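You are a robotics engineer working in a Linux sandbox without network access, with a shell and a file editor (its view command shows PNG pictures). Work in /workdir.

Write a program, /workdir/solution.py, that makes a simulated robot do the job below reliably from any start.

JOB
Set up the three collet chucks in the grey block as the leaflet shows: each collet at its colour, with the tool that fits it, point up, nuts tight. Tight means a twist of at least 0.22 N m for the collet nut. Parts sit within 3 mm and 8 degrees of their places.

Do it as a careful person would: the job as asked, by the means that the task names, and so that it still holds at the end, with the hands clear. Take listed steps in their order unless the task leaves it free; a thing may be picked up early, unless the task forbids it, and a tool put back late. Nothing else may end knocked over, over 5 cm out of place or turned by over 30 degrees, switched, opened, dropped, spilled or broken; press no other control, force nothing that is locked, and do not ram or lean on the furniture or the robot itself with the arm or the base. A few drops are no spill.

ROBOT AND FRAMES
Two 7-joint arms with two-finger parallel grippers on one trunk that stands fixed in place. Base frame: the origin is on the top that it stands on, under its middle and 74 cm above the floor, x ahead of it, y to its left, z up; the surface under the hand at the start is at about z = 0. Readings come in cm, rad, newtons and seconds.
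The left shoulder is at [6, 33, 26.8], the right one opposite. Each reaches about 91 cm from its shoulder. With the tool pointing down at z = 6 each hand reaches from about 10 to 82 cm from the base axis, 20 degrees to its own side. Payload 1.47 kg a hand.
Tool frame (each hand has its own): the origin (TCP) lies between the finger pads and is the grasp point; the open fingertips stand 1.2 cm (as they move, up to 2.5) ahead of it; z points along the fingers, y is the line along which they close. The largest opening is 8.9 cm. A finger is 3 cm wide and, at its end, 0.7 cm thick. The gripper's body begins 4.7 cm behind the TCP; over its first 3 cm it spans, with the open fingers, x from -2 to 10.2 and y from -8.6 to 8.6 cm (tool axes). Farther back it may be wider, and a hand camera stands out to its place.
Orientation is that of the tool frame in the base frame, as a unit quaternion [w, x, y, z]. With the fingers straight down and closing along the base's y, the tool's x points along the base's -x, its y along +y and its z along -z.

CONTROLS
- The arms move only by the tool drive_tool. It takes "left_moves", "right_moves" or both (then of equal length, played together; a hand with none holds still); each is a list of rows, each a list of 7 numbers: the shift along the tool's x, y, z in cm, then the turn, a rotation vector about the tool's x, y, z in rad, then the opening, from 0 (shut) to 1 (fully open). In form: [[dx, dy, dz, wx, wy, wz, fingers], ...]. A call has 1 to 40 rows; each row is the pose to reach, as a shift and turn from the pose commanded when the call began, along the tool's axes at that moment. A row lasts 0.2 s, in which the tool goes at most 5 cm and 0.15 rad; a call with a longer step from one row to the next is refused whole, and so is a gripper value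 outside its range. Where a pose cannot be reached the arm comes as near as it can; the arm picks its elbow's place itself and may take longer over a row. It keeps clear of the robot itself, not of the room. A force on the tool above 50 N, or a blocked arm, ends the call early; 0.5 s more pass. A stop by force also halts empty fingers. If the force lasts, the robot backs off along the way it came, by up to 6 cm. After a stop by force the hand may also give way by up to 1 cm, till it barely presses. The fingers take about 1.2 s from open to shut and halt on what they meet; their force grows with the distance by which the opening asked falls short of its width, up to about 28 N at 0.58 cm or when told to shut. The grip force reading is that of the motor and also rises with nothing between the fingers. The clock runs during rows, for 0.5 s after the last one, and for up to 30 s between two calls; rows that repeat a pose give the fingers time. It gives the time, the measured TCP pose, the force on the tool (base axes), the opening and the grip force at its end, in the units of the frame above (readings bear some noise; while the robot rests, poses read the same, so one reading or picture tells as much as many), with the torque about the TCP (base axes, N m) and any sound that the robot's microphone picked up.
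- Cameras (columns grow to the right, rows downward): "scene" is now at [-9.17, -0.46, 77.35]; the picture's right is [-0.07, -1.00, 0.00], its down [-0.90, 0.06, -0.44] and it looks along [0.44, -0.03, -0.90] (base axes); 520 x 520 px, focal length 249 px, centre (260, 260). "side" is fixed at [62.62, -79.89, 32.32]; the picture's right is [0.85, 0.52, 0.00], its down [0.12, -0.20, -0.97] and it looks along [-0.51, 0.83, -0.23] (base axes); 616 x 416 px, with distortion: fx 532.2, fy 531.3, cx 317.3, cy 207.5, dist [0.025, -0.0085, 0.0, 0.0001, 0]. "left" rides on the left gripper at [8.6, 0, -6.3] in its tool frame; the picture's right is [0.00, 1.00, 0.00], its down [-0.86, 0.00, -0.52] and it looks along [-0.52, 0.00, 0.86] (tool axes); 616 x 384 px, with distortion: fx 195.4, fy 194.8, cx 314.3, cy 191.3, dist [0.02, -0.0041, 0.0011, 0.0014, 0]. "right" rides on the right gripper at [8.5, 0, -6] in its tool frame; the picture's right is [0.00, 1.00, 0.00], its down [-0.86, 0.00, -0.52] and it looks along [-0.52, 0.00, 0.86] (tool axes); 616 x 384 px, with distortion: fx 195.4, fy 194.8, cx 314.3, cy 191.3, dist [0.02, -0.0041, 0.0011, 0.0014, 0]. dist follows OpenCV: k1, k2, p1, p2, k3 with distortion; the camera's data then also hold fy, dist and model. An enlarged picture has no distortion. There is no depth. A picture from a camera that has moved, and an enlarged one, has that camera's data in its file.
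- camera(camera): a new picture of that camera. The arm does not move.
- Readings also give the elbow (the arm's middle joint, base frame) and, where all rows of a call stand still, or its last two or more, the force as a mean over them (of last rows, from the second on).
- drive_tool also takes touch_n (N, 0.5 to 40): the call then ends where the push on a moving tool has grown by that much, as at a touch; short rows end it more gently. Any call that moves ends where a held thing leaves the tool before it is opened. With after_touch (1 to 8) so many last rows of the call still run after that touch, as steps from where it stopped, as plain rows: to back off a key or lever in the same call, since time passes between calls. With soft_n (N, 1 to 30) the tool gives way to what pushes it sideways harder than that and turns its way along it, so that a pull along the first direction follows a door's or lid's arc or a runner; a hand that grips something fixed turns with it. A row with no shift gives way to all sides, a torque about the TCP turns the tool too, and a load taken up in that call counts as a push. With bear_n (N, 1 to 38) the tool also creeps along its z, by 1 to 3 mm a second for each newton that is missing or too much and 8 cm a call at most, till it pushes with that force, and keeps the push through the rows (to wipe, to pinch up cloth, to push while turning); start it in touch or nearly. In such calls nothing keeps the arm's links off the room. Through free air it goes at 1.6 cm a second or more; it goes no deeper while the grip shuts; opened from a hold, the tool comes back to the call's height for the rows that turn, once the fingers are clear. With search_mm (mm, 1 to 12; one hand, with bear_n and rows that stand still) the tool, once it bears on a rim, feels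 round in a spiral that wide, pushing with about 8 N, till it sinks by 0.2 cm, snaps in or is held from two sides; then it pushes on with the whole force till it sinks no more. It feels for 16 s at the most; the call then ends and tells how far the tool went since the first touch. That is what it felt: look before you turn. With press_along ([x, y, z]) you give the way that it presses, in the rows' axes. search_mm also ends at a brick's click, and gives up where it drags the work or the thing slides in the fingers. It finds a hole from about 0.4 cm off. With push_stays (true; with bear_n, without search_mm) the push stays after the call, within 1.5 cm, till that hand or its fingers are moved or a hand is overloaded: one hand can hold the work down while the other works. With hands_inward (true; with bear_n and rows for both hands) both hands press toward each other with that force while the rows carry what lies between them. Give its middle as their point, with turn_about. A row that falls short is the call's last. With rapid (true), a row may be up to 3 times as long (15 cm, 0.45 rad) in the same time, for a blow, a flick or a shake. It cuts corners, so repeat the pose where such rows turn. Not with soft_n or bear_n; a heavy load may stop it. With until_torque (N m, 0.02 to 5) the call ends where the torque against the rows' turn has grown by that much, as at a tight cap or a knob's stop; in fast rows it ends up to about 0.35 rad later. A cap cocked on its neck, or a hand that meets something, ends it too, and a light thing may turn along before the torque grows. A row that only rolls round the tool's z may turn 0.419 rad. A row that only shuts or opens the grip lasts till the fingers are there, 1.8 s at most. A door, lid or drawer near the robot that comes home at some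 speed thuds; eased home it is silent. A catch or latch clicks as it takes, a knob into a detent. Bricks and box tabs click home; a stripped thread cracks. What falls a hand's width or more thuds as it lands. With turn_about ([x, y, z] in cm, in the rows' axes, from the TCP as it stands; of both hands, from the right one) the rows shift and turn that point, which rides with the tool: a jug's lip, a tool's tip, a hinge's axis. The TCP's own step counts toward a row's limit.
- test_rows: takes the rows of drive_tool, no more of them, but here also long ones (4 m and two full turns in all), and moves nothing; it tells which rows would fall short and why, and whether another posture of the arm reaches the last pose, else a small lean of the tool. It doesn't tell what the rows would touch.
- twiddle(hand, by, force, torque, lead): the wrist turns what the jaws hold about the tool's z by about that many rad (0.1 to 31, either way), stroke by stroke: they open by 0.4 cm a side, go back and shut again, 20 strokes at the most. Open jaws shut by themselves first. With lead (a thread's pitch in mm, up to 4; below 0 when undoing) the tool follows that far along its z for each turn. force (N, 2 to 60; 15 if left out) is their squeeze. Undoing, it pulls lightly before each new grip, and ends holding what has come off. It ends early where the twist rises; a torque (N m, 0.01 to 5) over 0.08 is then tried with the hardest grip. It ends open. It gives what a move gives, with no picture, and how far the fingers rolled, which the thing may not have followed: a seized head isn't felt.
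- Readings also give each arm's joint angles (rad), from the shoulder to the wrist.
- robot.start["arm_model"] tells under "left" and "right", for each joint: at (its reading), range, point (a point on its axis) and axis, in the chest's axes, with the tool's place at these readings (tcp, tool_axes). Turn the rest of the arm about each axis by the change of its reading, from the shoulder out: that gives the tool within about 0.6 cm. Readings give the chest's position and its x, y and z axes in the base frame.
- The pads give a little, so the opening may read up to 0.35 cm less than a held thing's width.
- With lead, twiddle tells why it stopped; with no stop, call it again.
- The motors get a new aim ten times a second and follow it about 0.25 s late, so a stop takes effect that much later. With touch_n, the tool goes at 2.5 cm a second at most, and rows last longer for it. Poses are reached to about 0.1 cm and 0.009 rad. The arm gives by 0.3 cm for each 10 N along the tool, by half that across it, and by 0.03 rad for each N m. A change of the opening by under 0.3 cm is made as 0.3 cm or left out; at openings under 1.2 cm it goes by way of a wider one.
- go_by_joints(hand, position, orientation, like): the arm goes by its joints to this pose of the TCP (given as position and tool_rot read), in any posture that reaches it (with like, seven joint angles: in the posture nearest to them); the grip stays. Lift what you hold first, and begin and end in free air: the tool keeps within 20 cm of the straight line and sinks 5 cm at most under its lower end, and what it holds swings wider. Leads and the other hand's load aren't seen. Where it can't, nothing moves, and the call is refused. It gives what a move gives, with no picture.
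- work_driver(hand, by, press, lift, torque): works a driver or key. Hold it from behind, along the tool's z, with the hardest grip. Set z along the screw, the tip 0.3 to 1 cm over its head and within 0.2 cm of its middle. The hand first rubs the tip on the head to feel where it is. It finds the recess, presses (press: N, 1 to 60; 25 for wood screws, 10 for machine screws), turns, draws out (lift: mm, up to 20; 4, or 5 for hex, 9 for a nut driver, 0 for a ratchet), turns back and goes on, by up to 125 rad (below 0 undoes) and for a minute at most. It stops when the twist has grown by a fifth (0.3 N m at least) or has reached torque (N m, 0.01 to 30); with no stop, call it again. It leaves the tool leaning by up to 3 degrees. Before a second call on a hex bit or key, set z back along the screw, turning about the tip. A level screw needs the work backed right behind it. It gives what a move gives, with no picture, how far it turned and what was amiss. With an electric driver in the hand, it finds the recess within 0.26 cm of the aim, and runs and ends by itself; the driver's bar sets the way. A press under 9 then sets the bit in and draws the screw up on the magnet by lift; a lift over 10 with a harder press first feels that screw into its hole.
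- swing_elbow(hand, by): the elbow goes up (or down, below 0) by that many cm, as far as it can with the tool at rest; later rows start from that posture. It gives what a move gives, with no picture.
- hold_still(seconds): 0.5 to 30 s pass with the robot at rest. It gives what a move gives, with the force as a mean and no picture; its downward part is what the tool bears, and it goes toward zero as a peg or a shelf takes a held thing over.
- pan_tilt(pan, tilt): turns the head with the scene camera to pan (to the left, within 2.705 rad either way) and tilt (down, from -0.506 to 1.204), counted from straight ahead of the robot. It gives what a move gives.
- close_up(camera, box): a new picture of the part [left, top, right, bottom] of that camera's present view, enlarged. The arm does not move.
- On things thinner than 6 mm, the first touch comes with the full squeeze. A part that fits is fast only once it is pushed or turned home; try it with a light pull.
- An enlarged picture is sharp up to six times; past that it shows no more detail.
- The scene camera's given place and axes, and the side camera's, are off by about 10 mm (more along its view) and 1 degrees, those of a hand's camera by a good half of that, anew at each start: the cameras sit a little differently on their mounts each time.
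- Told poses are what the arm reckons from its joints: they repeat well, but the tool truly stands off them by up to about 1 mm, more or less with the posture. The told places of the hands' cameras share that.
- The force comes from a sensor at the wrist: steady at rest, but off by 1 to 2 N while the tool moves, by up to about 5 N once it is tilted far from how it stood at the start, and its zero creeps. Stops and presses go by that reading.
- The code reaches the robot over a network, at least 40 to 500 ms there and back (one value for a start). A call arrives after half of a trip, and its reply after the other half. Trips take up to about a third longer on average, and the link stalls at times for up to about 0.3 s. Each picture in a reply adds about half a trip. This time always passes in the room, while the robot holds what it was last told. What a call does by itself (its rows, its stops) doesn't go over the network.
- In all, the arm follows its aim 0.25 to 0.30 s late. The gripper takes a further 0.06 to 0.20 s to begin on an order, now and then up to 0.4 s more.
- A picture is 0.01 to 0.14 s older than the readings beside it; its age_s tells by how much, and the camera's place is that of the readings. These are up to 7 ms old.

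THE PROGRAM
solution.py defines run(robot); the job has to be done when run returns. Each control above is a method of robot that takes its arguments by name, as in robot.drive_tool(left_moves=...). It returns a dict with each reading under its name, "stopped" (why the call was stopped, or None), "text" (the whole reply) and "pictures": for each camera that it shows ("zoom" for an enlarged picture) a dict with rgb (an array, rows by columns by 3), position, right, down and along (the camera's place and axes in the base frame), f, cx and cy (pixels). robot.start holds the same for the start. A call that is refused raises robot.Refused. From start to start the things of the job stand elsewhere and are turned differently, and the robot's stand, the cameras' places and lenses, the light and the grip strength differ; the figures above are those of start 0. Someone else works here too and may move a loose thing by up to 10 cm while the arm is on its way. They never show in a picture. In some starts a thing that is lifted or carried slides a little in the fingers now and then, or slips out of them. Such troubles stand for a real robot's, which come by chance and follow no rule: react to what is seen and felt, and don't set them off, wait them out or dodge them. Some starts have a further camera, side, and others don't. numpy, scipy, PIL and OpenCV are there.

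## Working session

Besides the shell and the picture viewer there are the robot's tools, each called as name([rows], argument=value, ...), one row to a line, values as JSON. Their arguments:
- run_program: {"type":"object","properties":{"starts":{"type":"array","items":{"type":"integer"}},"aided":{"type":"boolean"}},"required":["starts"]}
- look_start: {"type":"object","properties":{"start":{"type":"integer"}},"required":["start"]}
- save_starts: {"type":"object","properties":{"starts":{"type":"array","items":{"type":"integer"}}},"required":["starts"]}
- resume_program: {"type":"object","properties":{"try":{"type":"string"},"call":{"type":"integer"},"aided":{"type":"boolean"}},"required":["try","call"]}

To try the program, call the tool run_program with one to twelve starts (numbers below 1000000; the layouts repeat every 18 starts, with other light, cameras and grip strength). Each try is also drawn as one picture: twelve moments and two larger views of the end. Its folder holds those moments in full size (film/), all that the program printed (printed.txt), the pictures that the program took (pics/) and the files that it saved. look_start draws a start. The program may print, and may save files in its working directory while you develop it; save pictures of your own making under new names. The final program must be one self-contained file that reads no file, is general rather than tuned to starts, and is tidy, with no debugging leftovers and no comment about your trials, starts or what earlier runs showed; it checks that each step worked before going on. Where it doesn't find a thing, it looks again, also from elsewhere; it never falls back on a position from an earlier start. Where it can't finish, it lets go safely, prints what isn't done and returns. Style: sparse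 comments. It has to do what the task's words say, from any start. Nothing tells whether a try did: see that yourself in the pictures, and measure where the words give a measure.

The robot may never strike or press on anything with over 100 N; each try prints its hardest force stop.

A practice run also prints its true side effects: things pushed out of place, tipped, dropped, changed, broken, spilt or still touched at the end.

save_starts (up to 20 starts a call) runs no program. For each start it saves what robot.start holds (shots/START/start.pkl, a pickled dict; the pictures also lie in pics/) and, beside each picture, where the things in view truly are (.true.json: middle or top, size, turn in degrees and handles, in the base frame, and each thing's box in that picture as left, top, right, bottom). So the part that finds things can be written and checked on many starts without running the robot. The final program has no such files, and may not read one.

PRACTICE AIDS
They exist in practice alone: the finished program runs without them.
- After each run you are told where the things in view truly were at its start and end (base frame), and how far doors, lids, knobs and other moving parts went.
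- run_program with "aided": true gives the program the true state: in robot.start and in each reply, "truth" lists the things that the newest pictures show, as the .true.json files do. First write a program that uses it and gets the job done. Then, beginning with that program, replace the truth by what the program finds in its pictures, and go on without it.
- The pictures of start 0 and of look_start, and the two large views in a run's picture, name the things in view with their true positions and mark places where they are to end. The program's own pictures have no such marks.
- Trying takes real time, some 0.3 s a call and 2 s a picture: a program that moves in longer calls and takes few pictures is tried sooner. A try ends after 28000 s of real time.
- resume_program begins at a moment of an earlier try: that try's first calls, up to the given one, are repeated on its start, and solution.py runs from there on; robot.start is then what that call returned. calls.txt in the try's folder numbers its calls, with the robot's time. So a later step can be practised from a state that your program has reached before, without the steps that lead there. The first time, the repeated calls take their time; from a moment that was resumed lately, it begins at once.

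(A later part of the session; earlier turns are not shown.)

```bash
cd /workdir && cat src/a_geom.py src/b_kin.py
```

```text
"""Sets up the three collet chucks in the grey block: chucks, collets, tools, nuts (cm, rad, N)."""
import itertools

import cv2
import numpy as np
from scipy.ndimage import gaussian_filter1d
from scipy.optimize import least_squares
from scipy.spatial.transform import Rotation


class Trouble(Exception):
    """A step did not work out."""


# ---------------------------------------------------------------- poses and solids

X, Y, Z = np.eye(3)
rad = np.radians
norm = np.linalg.norm


def unit(v):
    return v / np.maximum(norm(v, axis=-1, keepdims=True), 1e-9)


def wrap(angle, period=2 * np.pi):
    return (angle + period / 2) % period - period / 2


def rot(vector):
    return Rotation.from_rotvec(vector).as_matrix()


def rotvec(matrix):
    return Rotation.from_matrix(matrix).as_rotvec()


def pose(at=(0, 0, 0), turn=np.eye(3)):
    T = np.eye(4)
    T[:3, :3], T[:3, 3] = turn, at
    return T


def inverse(T):
    return pose(-T[:3, 3] @ T[:3, :3], T[:3, :3].T)


def apply(T, points):
    return np.asarray(points, float) @ T[:3, :3].T + T[:3, 3]


def shifted(T, by):
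    return pose(T[:3, 3] + by, T[:3, :3])


def turned(T, vector, about):
    R = rot(vector)
    return pose(about + R @ (T[:3, 3] - about), R @ T[:3, :3])


def swing(a, b):
    """The shortest rotation vector that takes direction a to direction b."""
    normal = np.cross(a, b)
    return (unit(normal) if norm(normal) > 1e-6 else unit(np.cross(a, X + 2 * Y))) * np.arctan2(norm(normal), a @ b)


def angle_between(a, b):
    return np.arccos(np.clip(unit(a) @ unit(b), -1, 1))


def bearing(v):
    return np.arctan2(v[1], v[0])


def heading(angle):
    return np.array([np.cos(angle), np.sin(angle), 0])


def facing(yaw, pitch=0):
    """Fingers down, the camera looking towards yaw; a positive pitch raises the camera's side."""
    return rot(Z * yaw) @ np.diag([-1.0, 1, -1]) @ rot(Y * pitch)


def between(A, B, step, turn):
    """Poses along the straight way from A (left out) to B."""
    shift, spin = B[:3, 3] - A[:3, 3], rotvec(A[:3, :3].T @ B[:3, :3])
    n = max(1, int(np.ceil(max(norm(shift) / step, norm(spin) / turn))))
    return [pose(A[:3, 3] + shift * k / n, A[:3, :3] @ rot(spin * k / n)) for k in range(1, n + 1)]


class Solid:
    """A box (three half sizes) or a cylinder (radius, half length) to keep clear of."""

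    def __init__(self, T, half, slack=0.0):
        self.T, self.back, self.half, self.slack = T, inverse(T), np.array(half, float), slack

    @classmethod
    def rod(cls, a, b, radius, slack=0.0):
        a, b = np.array(a, float), np.array(b, float)
        return cls(pose((a + b) / 2, rot(swing(Z, unit(b - a)))), (radius, norm(b - a) / 2), slack)

    def distance(self, points):
        p = np.abs(apply(self.back, points))
        if len(self.half) == 2:
            p = np.stack([np.hypot(p[..., 0], p[..., 1]), p[..., 2]], -1)
        p -= self.half
        return norm(np.maximum(p, 0), axis=-1) + np.minimum(p.max(-1), 0) - self.slack


def clearance(centres, radii, solids):
    """The smallest gap between balls (..., n, 3) and the solids, for each leading index."""
    gap = np.full(centres.shape[:-2], 20.0)
    flat = centres.reshape(-1, 3)
    sizes = np.broadcast_to(radii, centres.shape[:-1]).ravel()
    for solid in solids:
        near = np.flatnonzero(norm(flat - solid.T[:3, 3], axis=1) - sizes < norm(solid.half) + solid.slack + 5)
        if len(near):
            gaps = np.full(len(flat), 20.0)
            gaps[near] = solid.distance(flat[near]) - sizes[near]
            gap = np.minimum(gap, gaps.reshape(centres.shape[:-1]).min(-1))
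    return gap


# ---------------------------------------------------------------- the robot's shape

OPENING = 8.88


def camera_pole(pan):
    T = pose(turn=rot(Z * pan))
    return [Solid.rod((0, 0, 0), (0, 0, 8), 5.2), Solid(T @ pose((0, 0, 9.5)), (8.5, 2.8, 1.8)),
            Solid.rod(*apply(T, [(1.5, 0, 10), (-9, 0, 75)]), 2.5)]


def tip_reach(width):
    """How far the fingertips stand ahead of the TCP at this opening."""
    return np.sqrt(5.5 ** 2 - (width / 2 - 0.9) ** 2) - 2.99


def gripper_balls(width):
    """Rows of x, y, z, radius in the tool frame that fill the fingers, the body and the camera."""
    tip, pad = tip_reach(width), width / 2
    lever = np.arccos((pad - 0.9) / 5.5) - 0.55
    knuckle = np.array([3.5 + 4.4 * np.cos(lever), -9.1 + 4.4 * np.sin(lever)])
    hinge = np.array([pad + 2.6, tip - 6.1])
    side = [(x, pad + 0.35, tip - z, 0.35) for x in (-1.15, -0.4, 0.4, 1.15) for z in (0.35, 1.0)]
    side += [(x, pad + 0.55, tip - z, 0.55) for x in (-0.95, 0, 0.95) for z in (1.9, 2.8, 3.6)]
    side += [(0, pad + 1.2, tip - 4.6, 1.1), (0, *hinge, 1.2), (0, *knuckle, 1.1), (0, *(knuckle + hinge) / 2, 1.1),
             (0, *(knuckle + (3.5, -9.1)) / 2, 1.2), (0, 3, -6.7, 2.1), (0, 2.2, -9.5, 3.0), (0, 0.8, -13, 4.0)]
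    middle = [(0, 0, -6.7, 2.1), (-3.8, 0, -10.5, 1.8), (9.0, 0, -7.0, 2.3), (6.3, 0, -9.5, 1.4), (0, 0, -17, 4.4)]
    return np.array(side + [(x, -y, z, r) for x, y, z, r in side] + middle)


class Chain:
    """Kinematics of one arm; every method takes many postures (rows of joint angles) at once."""

    def __init__(self, model, chest):
        self.zero = np.array(model["at"])
        self.low, self.high = np.array(model["range"]).T
        self.points, self.axes = apply(chest, model["point"]), np.array(model["axis"]) @ chest[:3, :3].T
        self.axes = unit(self.axes)
        self.tool = chest @ pose(model["tcp"], Rotation.from_matrix(np.transpose(model["tool_axes"])).as_matrix())
        self.cross = np.array([np.cross(np.eye(3), a) for a in self.axes])
        shoulder, upper, elbow, wrist = self.points[[1, 2, 3, 5]]
        bend = wrist + self.axes[4] * ((elbow - wrist) @ self.axes[4])
        neck = self.tool[:3, 3] - 24.7 * self.tool[:3, 2]
        balls = [(1, shoulder, 10.0), (2, upper, 6.0), (2, (shoulder + upper) / 2, 5.5), (3, elbow, 7.0)]
        balls += [(4, bend + (wrist - bend) * k, 5.0) for k in (0.15, 0.35, 0.55, 0.75)]
        balls += [(4, wrist, 5.5), (5, neck, 5.5), (5, (neck + wrist) / 2, 5.5), (5, neck + 4 * self.tool[:3, 2], 4.8)]
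        self.link, self.centres, self.radii = (np.array(c) for c in zip(*balls))
        self.base = shoulder * (1, 1, 0)
        self.column = [Solid.rod(self.base, self.base + top * Z, radius)
                       for top, radius in ((1, 6.35), (4, 5.9), (9, 5.3), (31, 4.7))]
        self.column.append(Solid(pose(self.base + (-7.5, 0, 3)), (3.5, 2.5, 3)))

    def links(self, q):
        R, t = np.broadcast_to(np.eye(3), (len(q), 3, 3)), np.zeros((len(q), 3))
        sin, cos = np.sin(q - self.zero)[..., None, None], np.cos(q - self.zero)[..., None, None]
        turns, shifts = [], []
        for j, (K, point) in enumerate(zip(self.cross, self.points)):
            joint = np.eye(3) + sin[:, j] * K + (1 - cos[:, j]) * (K @ K)
            t = t + R @ point
            R = R @ joint
            t = t - R @ point
            turns.append(R)
            shifts.append(t)
        return np.stack(turns, 1), np.stack(shifts, 1)

    def tools(self, q, links=None):
        R, t = links or self.links(q)
        T = np.tile(np.eye(4), (len(q), 1, 1))
        T[:, :3, :3], T[:, :3, 3] = R[:, 6] @ self.tool[:3, :3], R[:, 6] @ self.tool[:3, 3] + t[:, 6]
        return T

    def balls(self, q):
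        R, t = self.links(q)
        return np.einsum("bkij,kj->bki", R[:, self.link], self.centres) + t[:, self.link]

    def solve(self, q, goals, rounds):
        """Least-motion inverse kinematics. Gives the postures and what they miss the goals by."""
        for k in range(rounds + 1):
            R, t = self.links(q)
            T = self.tools(q, (R, t))
            miss = np.hstack([(goals[..., :3, 3] - T[:, :3, 3]) / 20,
                              rotvec(goals[..., :3, :3] @ T[:, :3, :3].transpose(0, 2, 1))])
            if k == rounds:
                return q, 20 * norm(miss, axis=1)
            axes = np.einsum("bkij,kj->bki", R, self.axes)
            levers = T[:, None, :3, 3] - np.einsum("bkij,kj->bki", R, self.points) - t
            J = np.concatenate([np.cross(axes, levers) / 20, axes], 2)
            step = (J @ np.linalg.solve(J.transpose(0, 2, 1) @ J + 0.002 * np.eye(6), miss[..., None]))[..., 0]
            q = np.clip(q + step / np.maximum(1, np.abs(step).max(1, keepdims=True) / 0.5), self.low, self.high)

    def margin(self, q):
        return np.minimum(q - self.low, self.high - q).min(-1)

    def seeds(self, goal):
        """Starting postures: elbow up and swung to either side, wrist both ways."""
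        azimuth = bearing(goal[:3, 3] - 20 * goal[:3, 2] - self.base) * np.sign(self.axes[0, 2])
        same_way = np.sign(self.axes[0, 2] * self.axes[2, 2])
        return np.clip([(azimuth + elbow, -0.2, -elbow * same_way, 2.2, flip, bend, spin)
                        for elbow in (0, -0.8, 0.8) for flip, bend in ((0, 1.2), (2.2, -0.8), (-2.2, -0.8))
                        for spin in (-2, 0, 2)], self.low, self.high)
```

```bash
cd /workdir && cat src/c_hand.py src/d_see.py dev.py t1.py
```

```text
# ---------------------------------------------------------------- moving a hand

class Route:
    """Tool poses to follow, the cost of choosing them, and whatever the caller wants back."""

    def __init__(self, cost, *poses, tag=None):
        self.cost, self.poses, self.tag = cost, poses, tag

    def steps(self, n=4):
        out = [self.poses[0]]
        for A, B in zip(self.poses, self.poses[1:]):
            shift, spin = B[:3, 3] - A[:3, 3], rotvec(A[:3, :3].T @ B[:3, :3])
            out += [pose(A[:3, 3] + shift * k / n, A[:3, :3] @ rot(spin * k / n)) for k in range(1, n + 1)]
        return np.array(out)


def place_balls(T, balls):
    return np.einsum("...ij,kj->...ki", T[..., :3, :3], balls[:, :3]) + T[..., None, :3, 3]


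class Hand:
    def __init__(self, robot, name, shared):
        start = robot.start
        self.robot, self.name, self.shared = robot, name, shared
        self.chain = Chain(start["arm_model"][name], pose(start["chest position"], np.transpose(start["chest axes"])))
        self.pole = camera_pole(start["head pan, tilt"][0])
        self.other, self.load = None, np.zeros((0, 4))
        self.aim = self.T
        self.opening = 0.0 if start[name + "_grip_force"] > 10 else min(1.0, self.width / OPENING)
        seen = start["pictures"][name]
        self.told_mount = inverse(self.T) @ picture_pose(seen)
        self.mount, self.tint, self.block = self.told_mount, None, None

    @property
    def T(self):
        w, x, y, z = self.shared[self.name + "_tool_rot"]
        return pose(self.shared[self.name + "_position"], Rotation.from_quat([x, y, z, w]).as_matrix())

    q = property(lambda self: np.array(self.shared[self.name + "_joint angles"], float))
    width = property(lambda self: self.shared[self.name + "_width"])
    force = property(lambda self: np.array(self.shared[self.name + "_ft_force"], float))
    torque = property(lambda self: np.array(self.shared[self.name + "_torque"], float))

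    def call(self, control, **arguments):
        reply = getattr(self.robot, control)(**arguments)
        self.shared.update(reply)
        return reply

    def rows(self, poses):
        back = inverse(self.aim)
        return [[*map(float, D[:3, 3]), *map(float, rotvec(D[:3, :3])), float(self.opening)]
                for D in (back @ T for T in poses)]

    def drive(self, poses, **options):
        """Plays the poses as rows. Gives the reply of the last call."""
        while True:
            count = next((k for k, T in enumerate(poses[:40])
                          if k and norm(rotvec(self.aim[:3, :3].T @ T[:3, :3])) > 2.4), 40)
            part, poses = poses[:count], poses[count:]
            reply = self.call("drive_tool", **{self.name + "_moves": self.rows(part)}, **options)
            off = inverse(part[-1]) @ self.T
            self.arrived = not reply["stopped"] and norm(off[:3, 3]) < 0.6 and norm(rotvec(off[:3, :3])) < 0.05
            exact = self.arrived and norm(off[:3, 3]) < 0.15 and not {"bear_n", "soft_n"} & set(options)
            self.aim = part[-1] @ pose(0.2 * off[:3, 3], rot(0.2 * rotvec(off[:3, :3]))) if exact else self.T
            if not poses or not self.arrived:
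                return reply

    def move(self, *goals, step=3.0, turn=0.12, **options):
        """Goes straight from goal to goal and comes to rest."""
        poses = []
        for A, B in zip((self.aim,) + goals, goals):
            poses += between(A, B, step, turn)
        return self.drive(poses + [goals[-1]] * 2, **options)

    def set_gap(self, width, **options):
        self.opening = float(np.clip(width / OPENING, 0, 1))
        return self.drive([self.aim] * 3, **options)

    def rest(self, seconds=0.5):
        return self.call("hold_still", seconds=seconds)

    def test(self, poses):
        return self.robot.test_rows(**{self.name + "_moves": self.rows(poses)})["text"]

    def in_reach(self, poses):
        keep = np.unique(np.linspace(0, len(poses) - 1, min(len(poses), 20)).round().astype(int))
        return "every row is in reach" in self.test([poses[k] for k in keep])

    def body(self):
        """This arm as solids for the other one to keep clear of."""
        balls = gripper_balls(self.width)
        balls = np.vstack([balls[balls[:, 3] > 1.1], [0, 0, 0, max(3.0, self.width / 2 + 1.5)], self.load])
        centres = np.vstack([self.chain.balls(self.q[None])[0], apply(self.T, balls[:, :3])])
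        radii = np.concatenate([self.chain.radii, balls[:, 3]])
        return self.chain.column + [Solid(pose(c), (0, 0, 0), r + 1) for c, r in zip(centres, radii)]

    def hand_gap(self, T, solids, width, loaded=True):
        """Room to spare round the hand at poses T; the bulky parts ask for more than the fingertips."""
        balls = gripper_balls(width)
        balls[:, 3] += np.where(balls[:, 3] < 0.6, 0, np.where(balls[:, 3] < 1.5, 0.2, 0.5))
        balls = np.vstack([balls, self.load]) if loaded else balls
        centres = place_balls(T, balls)
        return np.minimum(clearance(centres, balls[:, 3], solids), (centres[..., 2] - balls[:, 3]).min(-1))

    def self_gap(self, T, width):
        balls = gripper_balls(width)
        return clearance(place_balls(T, balls), balls[:, 3], self.chain.column + self.pole + self.other.body())

    def arm_gap(self, q, solids):
        """Room to spare round the arm's links."""
        chain = self.chain
        centres, radii = chain.balls(q), chain.radii
        room = clearance(centres[:, 1:], radii[1:], solids + self.pole + self.other.body())
        room = np.minimum(room, (centres[..., 2] - radii).min(1))
        own = clearance(centres[:, 5:], radii[5:], chain.column)
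        balls = gripper_balls(OPENING)[-5:]
        hand = np.concatenate([place_balls(chain.tools(q), balls), centres[:, 7:]], 1)
        gaps = norm(hand[:, :, None] - centres[:, None, :3], axis=-1) - radii[:3]
        fold = (gaps - np.concatenate([balls[:, 3], radii[7:]])[:, None]).min((1, 2))
        return np.minimum(np.minimum(room, own), fold + 2) - 1.5

    def follow(self, q, paths):
        """The postures that the arm takes along paths (n, steps, 4, 4), and which paths it keeps to."""
        postures, kept = [], np.ones(len(q), bool)
        for k in range(paths.shape[1]):
            after, miss = self.chain.solve(q, paths[:, k], 3)
            kept &= (miss < 0.4) & (np.abs(after - q).max(1) < 0.7) & (self.chain.margin(after) > min(0.06, self.chain.margin(self.q) - 0.02))
            q = after
            postures.append(q)
        return np.stack(postures, 1), kept

    def posture_cost(self, Q, solids):
        """Cost of postures (n, steps, 7) near the work; infinite where the arm has no room."""
        gap = self.arm_gap(Q.reshape(-1, 7), solids).reshape(Q.shape[:2]).min(1)
        elbow = self.chain.balls(Q[:, -1])[:, 3, 2]
        return (np.where(gap > 0, 0.2 * np.maximum(0, 4 - gap), np.inf) + 0.02 * np.maximum(0, 50 - elbow)
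                + 4 * np.maximum(0, 0.5 - self.chain.margin(Q).min(1))
                + 2 * np.maximum(0, 0.5 - np.abs(Q[..., 5]).min(1)) + 0.8 * (Q[:, -1, 5] < 0))

    def arc(self, B, height, long_way):
        """Up, round the arm's base at that height, and down to B."""
        A, base = self.aim, self.chain.base
        a, b = A[:3, 3] - base, B[:3, 3] - base
        spin = wrap(bearing(B[:3, 1]) - bearing(A[:3, 1]))
        spin -= long_way * 2 * np.pi * np.sign(spin)
        lean = rotvec(A[:3, :3].T @ rot(-spin * Z) @ B[:3, :3])
        s = np.linspace(0, 1, 25)[1:, None]
        azimuth = bearing(a) + s * (bearing(b) - bearing(a))
        radius = np.hypot(*a[:2]) * (1 - s) + np.hypot(*b[:2]) * s
        radius += np.maximum(0, 27 - radius) * np.sin(np.pi * s) * min(1, norm(a - b) / 25)
        za, zb = max(a[2], height), max(b[2], height)
        middle = np.tile(np.eye(4), (len(s), 1, 1))
        middle[:, :3, :3] = rot(s * spin * Z) @ A[:3, :3] @ rot(s * lean)
        middle[:, :3, 3] = base + np.hstack([radius * np.cos(azimuth), radius * np.sin(azimuth), za + s * (zb - za)])
        return np.array([shifted(A, Z * (za - a[2]) * k / 4) for k in range(1, 5)] + list(middle)
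                        + [shifted(B, Z * (zb - b[2]) * k / 4) for k in range(3, -1, -1)])

    def straight_plans(self, routes, solids, near):
        """Ways to the routes that keep the arm's present posture."""
        here = self.hand_gap(self.aim, solids, self.width)
        tried = []
        for route, long_way in itertools.product(routes, (0, 1)):
            end = self.hand_gap(route.poses[0], solids, self.width)
            low = min(self.aim[2, 3], route.poses[0][2, 3])
            for height in low + np.array([0, 3, 6, 10, 15, 22, 30]):
                path = self.arc(route.poses[0], height, long_way)
                gap = self.hand_gap(path, solids, self.width)
                if gap.min() > min(1.5, here, end) - 0.1 and gap[8:24].min() > min(1.5, 0.3 * norm(path[-1] - self.aim)):
                    tried.append((route, path, 0.01 * (height - low)))
                    break
        if not tried:
            return []
        paths = np.array([np.concatenate([path, route.steps()]) for route, path, _ in tried])
        Q, kept = self.follow(np.tile(self.q, (len(tried), 1)), paths)
        plans = []
        for k in np.flatnonzero(kept):
            route, path, cost = tried[k]
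            transit = Q[k, :len(path)]
            if self.arm_gap(transit, solids).min() > min(0, self.arm_gap(self.q[None], solids)[0] - 0.3):
                cost += route.cost + self.posture_cost(Q[k, None, len(path):], near)[0]
                plans.append((cost + 0.1 * np.abs(np.diff(transit, axis=0)).sum(), route, path))
        return plans

    def joint_plans(self, routes, near):
        """Postures from which the routes can be followed."""
        seeds = [np.vstack([self.q, self.chain.seeds(route.poses[-1])]) for route in routes]
        which = np.repeat(np.arange(len(routes)), len(seeds[0]))
        paths = np.array([route.steps()[::-1] for route in routes])[which]
        q, miss = self.chain.solve(np.vstack(seeds), paths[:, 0], 30)
        good = np.flatnonzero((miss < 0.1) & (self.chain.margin(q) > 0.06))
        if not len(good):
            return []
        Q, kept = self.follow(q[good], paths[good])
        cost = self.posture_cost(Q[:, ::-1], near) + 0.1 * np.abs(Q[:, -1] - self.q).sum(1) + np.where(kept, 0, np.inf)
        plans = []
        for k, route in enumerate(routes):
            mine = np.flatnonzero(which[good] == k)
            plans += [(route.cost + cost[j], route, Q[j, -1]) for j in mine[np.argsort(cost[mine])][:2]]
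        return plans

    def joint_way(self, goal, solids):
        """Postures that lead from here to the goal posture through free air."""
        def gap(q):
            T = self.chain.tools(q)
            return np.minimum(np.minimum(self.hand_gap(T, solids, self.width) - 1.5, self.self_gap(T, self.width) - 2.2),
                              self.arm_gap(q, solids))

        def free(a, b):
            way = np.linspace(a, b, 3 + int(np.abs(b - a).max() / 0.07))
            moved = [np.abs(way - end).max(1) for end in (start, goal)]
            leeway = [min(0, g) - 0.3 + 4 * m for g, m in zip(ends, moved)]
            return (gap(way) > np.minimum(0.5, np.minimum(*leeway))).all()

        start = self.q
        ends = gap(np.array([start, goal]))
        if free(start, goal):
            return [goal]
        rng = np.random.default_rng(0)
        both = np.array([start, goal])
        for rise in (6, 14, 24):
            raised = np.array([shifted(T, Z * rise) for T in self.chain.tools(both)])
            a, b = self.chain.solve(both, raised, 15)[0]
            if free(a, b) and free(start, a) and free(b, goal):
                return [a, b, goal]
        for spread in (0.3, 0.6, 1.0, 1.4):
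            vias = start + rng.uniform(0.2, 0.8, (80, 1)) * (goal - start) + rng.normal(0, spread, (80, 7))
            vias = vias[self.chain.margin(vias) > 0.15]
            vias = vias[gap(vias) > 2] if len(vias) else vias
            for via in sorted(vias, key=lambda v: norm(v - start) + norm(v - goal))[:15]:
                if free(start, via) and free(via, goal):
                    return [via, goal]
        return None

    def go_by_joints(self, goal, T, solids):
        way = self.joint_way(goal, solids)
        if way is None:
            return False
        postures = []
        for a, b in zip([self.q] + way, way):
            postures += list(np.linspace(a, b, 2 + int(np.abs(b - a)[:6].max() / 1.1))[1:])
        for q, target in zip(postures, list(self.chain.tools(np.array(postures)))[:-1] + [T]):
            x, y, z, w = Rotation.from_matrix(target[:3, :3]).as_quat()
            try:
                reply = self.call("go_by_joints", hand=self.name, position=target[:3, 3].tolist(),
                                  orientation=[float(v) for v in (w, x, y, z)], like=q.tolist())
            except self.robot.Refused:
                return False
            if reply["stopped"] or norm(self.T[:3, 3] - target[:3, 3]) > 0.5:
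                self.aim = self.T
                raise Trouble(f"the {self.name} arm was stopped on its way: {reply['stopped']}")
            self.aim = target
        self.rest()
        return True

    def screen(self, routes, near, width):
        """The routes on which the hand itself has room, cheapest first."""
        if not routes:
            return []
        steps = np.array([route.steps(2) for route in routes])
        room = self.hand_gap(steps, near, width, loaded=False).min(1)
        own = self.self_gap(steps, width).min(1)
        out = [Route(route.cost + 1.5 * max(0, 0.8 - r) + 1.5 * max(0, 3.2 - o), *route.poses, tag=route.tag)
               for route, r, o in zip(routes, room, own) if r > 0.08 and o > 1.6]
        return sorted(out, key=lambda route: route.cost)

    def go(self, routes, solids, near=None, width=None, batches=8):
        """Moves to the first pose of the best route that can be followed, and gives that route (or None).

        solids are avoided on the way there, near (by default the same) along the route itself."""
        near = solids if near is None else near
        routes = self.screen(routes, near, self.width if width is None else width)
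        for first in range(0, min(len(routes), 16 * batches), 16):
            batch = routes[first:first + 16]
            refused = []
            for _ in range(3):
                origin = self.q
                batch = [route for route in batch if route not in refused]
                if not batch:
                    break
                plans = self.straight_plans(batch if len(self.load) else batch[:6], solids, near)
                if not (len(self.load) and any(cost < 10 for cost, _, _ in plans)):
                    plans += [(cost + 0.3, route, q) for cost, route, q in self.joint_plans(batch, near)]
                for cost, route, way in sorted(plans, key=lambda plan: plan[0]):
                    if not np.isfinite(cost) or route in refused:
                        continue
                    if way.ndim > 1:
                        if not self.in_reach(list(way) + list(route.poses)):
                            continue
                        reply = self.drive(thinned(self.aim, way))
                        if reply["stopped"]:
                            raise Trouble(f"the {self.name} hand was stopped on its way: {reply['stopped']}")
                        if self.arrived:
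                            return route
                    elif len(route.poses) > 1 and "no clear posture" in self.test(route.poses[-1:]):
                        refused.append(route)
                    elif self.go_by_joints(way, route.poses[0], solids):
                        if len(route.poses) == 1 or self.in_reach(route.poses[1:]):
                            return route
                        refused.append(route)
                    if np.abs(self.q - origin).max() > 0.02:
                        break
                else:
                    break
        return None


def thinned(start, path, step=3.5, turn=0.13):
    """Rows of an even pace along a finely drawn path, ending at rest."""
    fine = [T for A, B in zip([start] + list(path), path) for T in between(A, B, step / 4, turn / 4)]
    rows, last = [], start
    for T, following in zip(fine, fine[1:]):
        off = inverse(last) @ following
        ease = min(1.0, 0.4 + 0.3 * len(rows))
        if norm(off[:3, 3]) > ease * step or norm(rotvec(off[:3, :3])) > ease * turn:
            rows.append(T)
            last = T
    return rows + [path[-1]] * 3


# ---------------------------------------------------------------- pictures

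def picture_pose(picture):
    axes = np.transpose([picture["right"], picture["down"], picture["along"]])
    return pose(picture["position"], Rotation.from_matrix(axes).as_matrix())


class View:
    """An undistorted picture and the camera's pose T (x to the right, y down, z along the view)."""

    def __init__(self, picture, T, tool=None, width=None):
        self.rgb = np.asarray(picture["rgb"], np.float32)
        self.f, self.centre = picture["f"], np.array([picture["cx"], picture["cy"]]) - 0.5
        self.size = np.array(self.rgb.shape[1::-1])
        self.T, self.tool, self.width = T, tool, width

    def pixels(self, seen):
        return self.centre + self.f * seen[..., :2] / np.maximum(seen[..., 2:], 0.5)

    def project(self, points):
        return self.pixels(apply(inverse(self.T), points))

    def rays(self, uv):
        uv = (np.asarray(uv, float) - self.centre) / self.f
        return np.concatenate([uv, np.ones_like(uv[..., :1])], -1) @ self.T[:3, :3].T

    def at_height(self, uv, z):
        rays = self.rays(uv)
        return self.T[:3, 3] + rays * (z - self.T[2, 3]) / np.minimum(rays[..., 2:], -0.02)

    def scale(self, point):
        """Pixels for each cm at that point."""
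        return self.f / max(0.5, apply(inverse(self.T), point)[2])

    def inside(self, uv, border=0):
        return ((uv >= border) & (uv <= self.size - 1 - border)).all(-1)


def zoom_box(picture, seen, half_angle):
    """The part of a camera's full picture round the direction seen (camera axes)."""
    size = np.array(picture["rgb"].shape[1::-1])
    off = seen[:2] / max(seen[2], 0.5)
    centre = np.array([picture["cx"], picture["cy"]]) + picture["f"] * off
    half = np.clip(picture["f"] * half_angle * (1 + off @ off), size[1] / 12, size[1] / 2) * size / size[1]
    centre = np.clip(centre, half, size - half)
    return [int(round(v)) for v in (*(centre - half), *(centre + half))]


def hand_view(hand, point=None, radius=100.0):
    """A picture from the hand's camera, enlarged to that radius round the point."""
    seen = Z * 20 if point is None else apply(inverse(hand.T @ hand.mount), point)
    box = zoom_box(hand.robot.start["pictures"][hand.name], seen, radius / norm(seen))
    picture = hand.robot.close_up(camera=hand.name, box=box)["pictures"]["zoom"]
    return View(picture, hand.T @ hand.mount, hand.T, hand.width)


def scene_view(robot, point=None, radius=1000.0):
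    full = robot.start["pictures"]["scene"]
    seen = Z * 80 if point is None else apply(inverse(picture_pose(full)), point)
    picture = robot.close_up(camera="scene", box=zoom_box(full, seen, radius / norm(seen)))["pictures"]["zoom"]
    return View(picture, picture_pose(picture))


def look_routes(hand, point, distance, solids, slant=0, yaws=range(0, 360, 30)):
    """Poses from which the hand's camera sees the point, best at that slant (degrees) from the vertical."""
    routes = []
    for yaw, (pitch, off), stretch in itertools.product(
            yaws, ((15, 15), (30, 30), (0, 12), (0, 30), (30, 12), (45, 25), (45, 10), (-15, 30)), (1, 1.35, 1.8)):
        R = facing(rad(yaw), rad(pitch))
        eye = point - stretch * distance * R @ (-np.sin(rad(off)), 0, np.cos(rad(off)))
        cost = abs(abs(off - pitch) - slant) / 15 + abs(pitch) / 90 + 2.5 * (stretch - 1)
        routes.append(Route(cost, pose(eye - R @ hand.mount[:3, 3], R), tag=eye))
    sights = np.array([np.linspace(route.tag, point, 12)[:-2] for route in routes])
    open_sight = clearance(sights, 0.8, solids + hand.chain.column + hand.other.body() + hand.pole) > 0
    roomy = hand.hand_gap(np.array([route.poses[0] for route in routes]), solids, hand.width) > 2
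    return [route for route, ok in zip(routes, open_sight & roomy) if ok]


import pickle, time
np.set_printoptions(precision=3,suppress=True,linewidth=170)
LOG=[]
def keep(tag,view,**k):
    import io
    ok,buf=cv2.imencode('.png',view.rgb.astype('u1'))
    with open('log.pkl','ab') as f: pickle.dump(dict(tag=tag,png=buf,f=view.f,centre=view.centre,T=view.T,tool=view.tool,width=view.width,**k),f)
    return view
def make_hands(robot):
    shared=dict(robot.start); L,R=Hand(robot,'left',shared),Hand(robot,'right',shared); L.other,R.other=R,L
    return L,R
def run(robot):
    t0=time.time()
    L,R=make_hands(robot)
    n=0
    unknown=[Solid(pose((35,0,6)),(45,90,6)),Solid(pose((68,0,13)),(22,90,14))]
    for h in sorted((L,R),key=lambda h:-abs(h.T[1,3])):
        s=1 if h is L else -1
        r=h.go([Route(0,pose((8,s*68,32),facing(rad(s*90+a)))) for a in(-90,90)],unknown); print(h.name,h.q,time.time()-t0)
    sv=keep('scene',scene_view(robot))
    for p in ((25,25,0),(25,-10,0),(25,-45,0),(55,-10,10)): keep('tile',scene_view(robot,np.array(p,float),30))
    truth=robot.camera(camera='scene')['truth']
    seen={}
    for t in list(robot.start['truth'])+list(truth): seen[(t['name'],tuple(t['centre']))]=t
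    truth=list(seen.values()); solids=[]
    for t in truth:
        c=np.array(t['centre']); T=pose(c,rot(Z*rad(t['yaw'])))
        if 'leaflet' in t['name']:
            if abs(c[2]-13.3)<1 and not any(isinstance(s,tuple) for s in solids): solids.append(Solid(T@pose((0,1,-1),rot(X*rad(54))),(21,16.5,1.5))); leaf=c
        elif t['tilt']>20: solids.append(Solid(pose(c),(5,2.4)))
        else: solids.append(Solid(T,np.array(t['size'])/2))
    def blobs(m):
        n,l,st,ce=cv2.connectedComponentsWithStats(m.astype('u1')); return [(sv.at_height(ce[k],5.36),st[k,4]) for k in range(1,n) if st[k,4]>8]
    im=sv.rgb/np.median(sv.rgb[220:300,150:370].reshape(-1,3),0)
    bs=blobs(im[...,2]>1.5*np.maximum(im[...,0],im[...,1])); rs=blobs(im[...,0]>1.9*np.maximum(im[...,2],im[...,1]))
    b=min(((abs(norm(b-r)-7.5)-.01*(n+m),b) for b,n in bs for r,m in rs if 15<b[0]<36),key=lambda x:x[0])[1]
    B=b+(3.3,0,0); print('block',B); solids.append(Solid(pose(B*(1,1,.5)),(3.9,13.5,3.3)))
    for h in (R,L):
        s=1 if h is L else -1
        for yaw,pitch,off,dist in ((-s*90,0,28,21),(0,25,20,20),(s*90,0,28,21)):
            routes=[]
            for dy in (0,-15,15,-30,30):
                Rm=facing(rad(yaw+dy),rad(pitch)); eye=B+(1,0,0)-dist*Rm@(-np.sin(rad(off)),0,np.cos(rad(off)))
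                routes.append(Route(abs(dy)/30,pose(eye-Rm@h.mount[:3,3],Rm)))
            r=h.go(routes,solids); print('cal',h.name,r is not None,h.q,round(time.time()-t0))
            keep('cal '+h.name,hand_view(h,apply(h.T,(0,0,6)),10.5),block=B,truth=truth)
        for P in ([(28,-28,0),(28,-52,0)] if h is R else [(32,15,0)]):
            r=h.go(look_routes(h,np.array(P,float),42,solids,0),solids); keep('survey '+h.name,hand_view(h,np.array(P,float),26))
        for t in truth:
            if ('chuck'==t['name'][-5:] or 'carrier' in t['name'])!=(h is L) or any(k in t['name'] for k in('leaflet','gold','silver','tap')): continue
            P=np.array(t['centre']); big='block' in t['name']
            r=h.go(look_routes(h,P,26 if big else 20,[s for s in solids if norm(s.T[:3,3]-P)>(6 if big and h is R else .1)],25 if t['name']=='drill block' else 0),solids); print('look',t['name'],P,r is not None and round(r.cost,2),h.q,round(time.time()-t0))
            if r: keep('look '+h.name,hand_view(h,P,9 if big else 6 if h is L else 4),thing=t)
        h.go([Route(0,pose((8,s*68,32),facing(rad(s*90+a)))) for a in(-90,90)],solids)
```

```bash
cd /workdir && cat logmont.py mont.py lst.py && cat g3.py && cat runs/008_start0/printed.txt | head -50 && ls runs/008_start0 runs/008_start0/pics | head -60
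```

```text
import sys,pickle,glob
from PIL import Image, ImageDraw
def load(run):
    f=glob.glob(f'runs/{run}*/**/log.pkl',recursive=True)[0]; return pickle.load(open(f,'rb'))
def sheet(ims,out,cols=3,scale=1.0,tags=None):
    ims=[Image.fromarray(i) if not isinstance(i,Image.Image) else i for i in ims]
    ims=[im.resize((int(im.width*scale),int(im.height*scale)),Image.LANCZOS) for im in ims]
    w=max(i.width for i in ims);h=max(i.height for i in ims)
    rows=(len(ims)+cols-1)//cols
    W=Image.new('RGB',(w*min(cols,len(ims)),h*rows)); d=ImageDraw.Draw(W)
    for k,im in enumerate(ims):
        W.paste(im,((k%cols)*w,(k//cols)*h)); d.text(((k%cols)*w+3,(k//cols)*h+3),str(tags[k] if tags else k),fill=(255,255,0))
    W.save(out)
if __name__=='__main__':
    L=load(sys.argv[1]); idx=eval(sys.argv[2]) if len(sys.argv)>2 else range(len(L))
    idx=[i for i in idx if i<len(L)]
    sheet([L[i]['pic']['rgb'] for i in idx],'v/a.png',int(sys.argv[3]) if len(sys.argv)>3 else 3,float(sys.argv[4]) if len(sys.argv)>4 else 1,[f"{i} {L[i]['tag']}" for i in idx])
import sys
from PIL import Image, ImageDraw
def mont(out,files,cols=3,scale=1.0):
    ims=[Image.open(f).convert('RGB') for f in files]
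    ims=[im.resize((int(im.width*scale),int(im.height*scale)),Image.LANCZOS) for im in ims]
    w=max(i.width for i in ims);h=max(i.height for i in ims)
    rows=(len(ims)+cols-1)//cols
    W=Image.new('RGB',(w*min(cols,len(ims)),h*rows))
    d=ImageDraw.Draw(W)
    for k,im in enumerate(ims):
        W.paste(im,((k%cols)*w,(k//cols)*h)); d.text(((k%cols)*w+3,(k//cols)*h+3),files[k].split('/')[-1],fill=(255,255,0))
    W.save(out)
if __name__=='__main__':
    mont(sys.argv[1],sys.argv[4:],int(sys.argv[2]),float(sys.argv[3]))
import json,glob,pickle,sys
for s in range(18):
    d=pickle.load(open(f'shots/{s}/start.pkl','rb'))
    print('== start',s,d['left_position'],d['right_position'],d['head pan, tilt'],d['chest position'],list(d['pictures']), d['arm_model']['left']['point'][0], d['arm_model']['right']['point'][0])
    seen={}
    for f in glob.glob(f'shots/{s}/pics/*.true.json'):
        for t in json.load(open(f))['things']:
            seen[(t['name'],tuple(t['centre']))]=t
    for k in sorted(seen):
        t=seen[k]; print('  ',t['name'],t['centre'],t['size'],t['yaw'],t['tilt'],t['foot_top_z'], {a:b for a,b in t.items() if a not in('name','centre','size','yaw','tilt','foot_top_z','box')} or '')
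import numpy as np, cv2, sys
from logmont import *
from x_base import *
from scipy.optimize import least_squares
from scipy.ndimage import gaussian_filter1d
L=load('005')[:7]
def cam(e,m,mode):
    p=e['pic']; A=np.array([p['right'],p['down'],p['along']]); A=Rot.from_matrix(A).as_matrix()
    if mode==0: C=np.array(p['position'])+A.T@m[:3]
    else: C=np.array(e['r']['right_position'])+A.T@(np.array([-0.1,-4.13,-9.58])+m[:3])
    return C,rv(m[3:6])@A,p['f']*(1+m[6]),np.array([p['cx'],p['cy']])
def proj(c,P):
    d=(P-c[0])@c[1].T; return c[3]+c[2]*d[:,:2]/d[:,2:]
def rect(u0,u1,v0,v1,z,n,m):
    P=[];T=[]
    for a,b,k in [((u0,v0),(u1,v0),n),((u1,v0),(u1,v1),m),((u1,v1),(u0,v1),n),((u0,v1),(u0,v0),m)]:
        a=np.array([*a,z]);b=np.array([*b,z])
        for t in np.linspace(.15,.85,k): P.append(a+(b-a)*t);T.append((b-a)/np.linalg.norm(b-a))
    return P,T
names='x y yaw z pitch lw lv0 lv1 hl v0 v1 k0 k1 kw kz'.split()
b0=np.array([27.5,-4.8,0,5.6,7,2.05,-3.3,-2.45,10.9,-3.5,3.5,1.7,2.6,0.66,0.7])
def model(b):
    x,y,yaw,z,pitch,lw,lv0,lv1,hl,v0,v1,k0,k1,kw,kz=b
    P=[];T=[];K=[]
    def add(r,k): P.extend(r[0]);T.extend(r[1]);K.extend([k]*len(r[0]))
    for s in(-1,0,1):
        add(rect(lv0,lv1,s*pitch-lw,s*pitch+lw,z,4,12),0)
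        add(rect(-kw,kw,s*pitch+k0,s*pitch+k1,z+kz,3,3),1);add(rect(-kw,kw,s*pitch-k1,s*pitch-k0,z+kz,3,3),1)
    add(rect(v0,v1,-hl,hl,z,10,30),2)
    R=rz(yaw); return np.array(P)@R.T+[x,y,0],np.array(T)@R.T,np.array(K)
def edges(img,uv,n,reach):
    t=np.arange(-reach-3,reach+3.01,.5); pts=(uv[:,None]+t[None,:,None]*n[:,None]-.5).astype('f4')
    col=cv2.remap(img,pts[...,0],pts[...,1],cv2.INTER_LINEAR)
    g=gaussian_filter1d(col,2,axis=1,order=1).mean(-1)
    g=np.where(abs(t)<=reach,g,0)
    return t,g
for mode in (0,1):
  m=np.zeros(7); b=b0.copy()
  for it,reach in enumerate((22,14,8,5,3,3,2)):
    obs=[]
    for e in L:
        c=cam(e,m,mode); P,T,K=model(b); uv=proj(c,P); d=proj(c,P+.01*T)-uv; d/=np.linalg.norm(d,axis=1)[:,None]; n=np.stack([d[:,1],-d[:,0]],1)
        cen=proj(c,np.array([[b[0],b[1],b[3]]])); 
        img=e['pic']['rgb'].astype('f4'); t,g=edges(img,uv,n,reach)
        sg=np.where(K==2,-1,1)[:,None]*g
        k=sg.argmax(1); i=np.arange(len(k)); k=np.clip(k,1,len(t)-2); a,bb,cc=sg[i,k-1],sg[i,k],sg[i,k+1]
        off=t[k]+.5*np.clip(.5*(a-cc)/(a-2*bb+cc-1e-6),-1,1)
        ok=(bb>2)&(uv>5).all(1)&(uv<[611,379]).all(1)
        if it<2: ok&=K!=1
        obs.append((uv+off[:,None]*n,n,ok))
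    def res(q):
        P,T,K=model(q[7:]); out=[]
        for e,(o,n,ok) in zip(L,obs): out.append(((proj(cam(e,q[:7],mode),P)-o)*n).sum(1)[ok])
        w=np.r_[[.3]*3,[10]*3,1e4 if it<4 else float(sys.argv[1]),[.1]*4,[30 if it<3 else .1]*11]
        return np.concatenate(out+[(q-np.r_[np.zeros(7),b0])*w])
    s=least_squares(res,np.r_[m,b],loss='cauchy',f_scale=max(.5,reach/5)); m,b=s.x[:7],s.x[7:]
  print(mode,'rms',np.median(abs(s.fun))*1.48,m*[1,1,1,57.3,57.3,57.3,100]); print(dict(zip(names,b.round(3).tolist())))
  P,T,K=model(b)
  for e,(o,n,ok) in zip(L,obs):
      f=lambda d:((proj(cam(e,m,mode),P+d)-o)*n).sum(1)[ok]
      s=least_squares(f,np.zeros(3),loss='cauchy',f_scale=.5); print('   shift',s.x,np.median(abs(s.fun))*1.48)
ims=[]
for e in L:
    im=e['pic']['rgb'].copy()
    for u in proj(cam(e,m,mode),P): cv2.circle(im,(int(u[0]),int(u[1])),1,(0,255,0),-1)
    ims.append(im)
sheet(ims[:6],'v/a.png')
left [-0.541 -0.635 -0.716  2.175 -0.401  1.482 -1.121] 3.911802053451538
right [-1.487 -0.436 -0.017  2.197 -0.009  1.382 -1.504] 9.058822393417358
block [26.448 -7.093  5.36 ]
cal right True [ 0.792 -0.443  0.061  2.613  0.03   0.972  2.4  ] 17
cal right True [-0.028  0.093  0.642  2.135  0.201  1.297 -2.608] 22
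cal right True [-0.152 -0.641  0.963  2.512  0.583  1.105 -1.15 ] 25
look red collet [ 25.8 -27.    1.7] 0.17 [ 1.279 -0.675 -1.044  2.602 -0.492  1.239 -2.482] 34
look blue collet [ 19.3 -36.3   1.7] 0.17 [ 0.843 -0.998 -0.922  2.784 -0.653  1.463 -2.63 ] 36
look yellow collet [  7.5 -14.3   1.7] 0.33 [ 1.911 -0.517 -0.859  2.716 -0.066  1.206 -2.421] 39
look collet nut [ 17.9 -19.4   1. ] 0.17 [ 1.614 -0.656 -0.878  2.705 -0.422  1.194 -2.538] 41
look collet nut [ 37.6 -26.4   1. ] 0.17 [ 1.621 -0.417 -1.543  2.309 -0.291  1.089 -2.323] 44
look collet nut [ 28.3 -34.3   1. ] 0.17 [ 0.904 -0.606 -1.089  2.583 -0.443  1.166 -2.416] 46
look drill block [ 45.8 -33.1   1.5] 0.33 [ 0.981 -0.482 -0.862  2.484 -0.422  1.028 -2.211] 48
cal left True [ 0.26  -0.03   0.799  2.227  0.028  0.935  2.613] 57
cal left True [ 0.227  0.45   0.686  1.775  0.061  1.29  -2.267] 63
cal left True [ 0.405  0.059  0.698  2.149 -0.049  0.948 -0.44 ] 66
look collet chuck [14.3 20.5  4.8] 0.17 [ 0.661 -0.766 -0.119  2.836  0.066  1.288 -2.578] 72
look collet chuck [22.  19.7  4.8] 0.17 [ 0.478 -0.614 -0.211  2.752  0.082  1.171 -2.339] 74
look collet chuck [20.7 10.9  2.2] 0.17 [ 0.764 -0.262 -0.073  2.567  0.173  1.047 -2.553] 76
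look chuck carrier block [30.5 24.   2.7] 0.17 [ 0.447 -0.377 -0.34   2.447  0.04   1.255 -2.494] 79
runs/008_start0:
calls.txt
film
film.png
log.pkl
pics
printed.txt
solution.py

runs/008_start0/pics:
000_left.json
000_left.png
000_right.json
000_right.png
000_scene.json
000_scene.png
000_side.json
000_side.png
012_zoom.json
012_zoom.png
013_zoom.json
013_zoom.png
014_zoom.json
014_zoom.png
015_zoom.json
015_zoom.png
016_zoom.json
016_zoom.png
017_scene.json
017_scene.png
023_zoom.json
023_zoom.png
028_zoom.json
028_zoom.png
032_zoom.json
032_zoom.png
037_zoom.json
037_zoom.png
040_zoom.json
040_zoom.png
045_zoom.json
045_zoom.png
049_zoom.json
049_zoom.png
053_zoom.json
053_zoom.png
056_zoom.json
056_zoom.png
060_zoom.json
060_zoom.png
064_zoom.json
064_zoom.png
067_zoom.json
067_zoom.png
075_zoom.json
075_zoom.png
080_zoom.json
080_zoom.png
084_zoom.json
084_zoom.png
```

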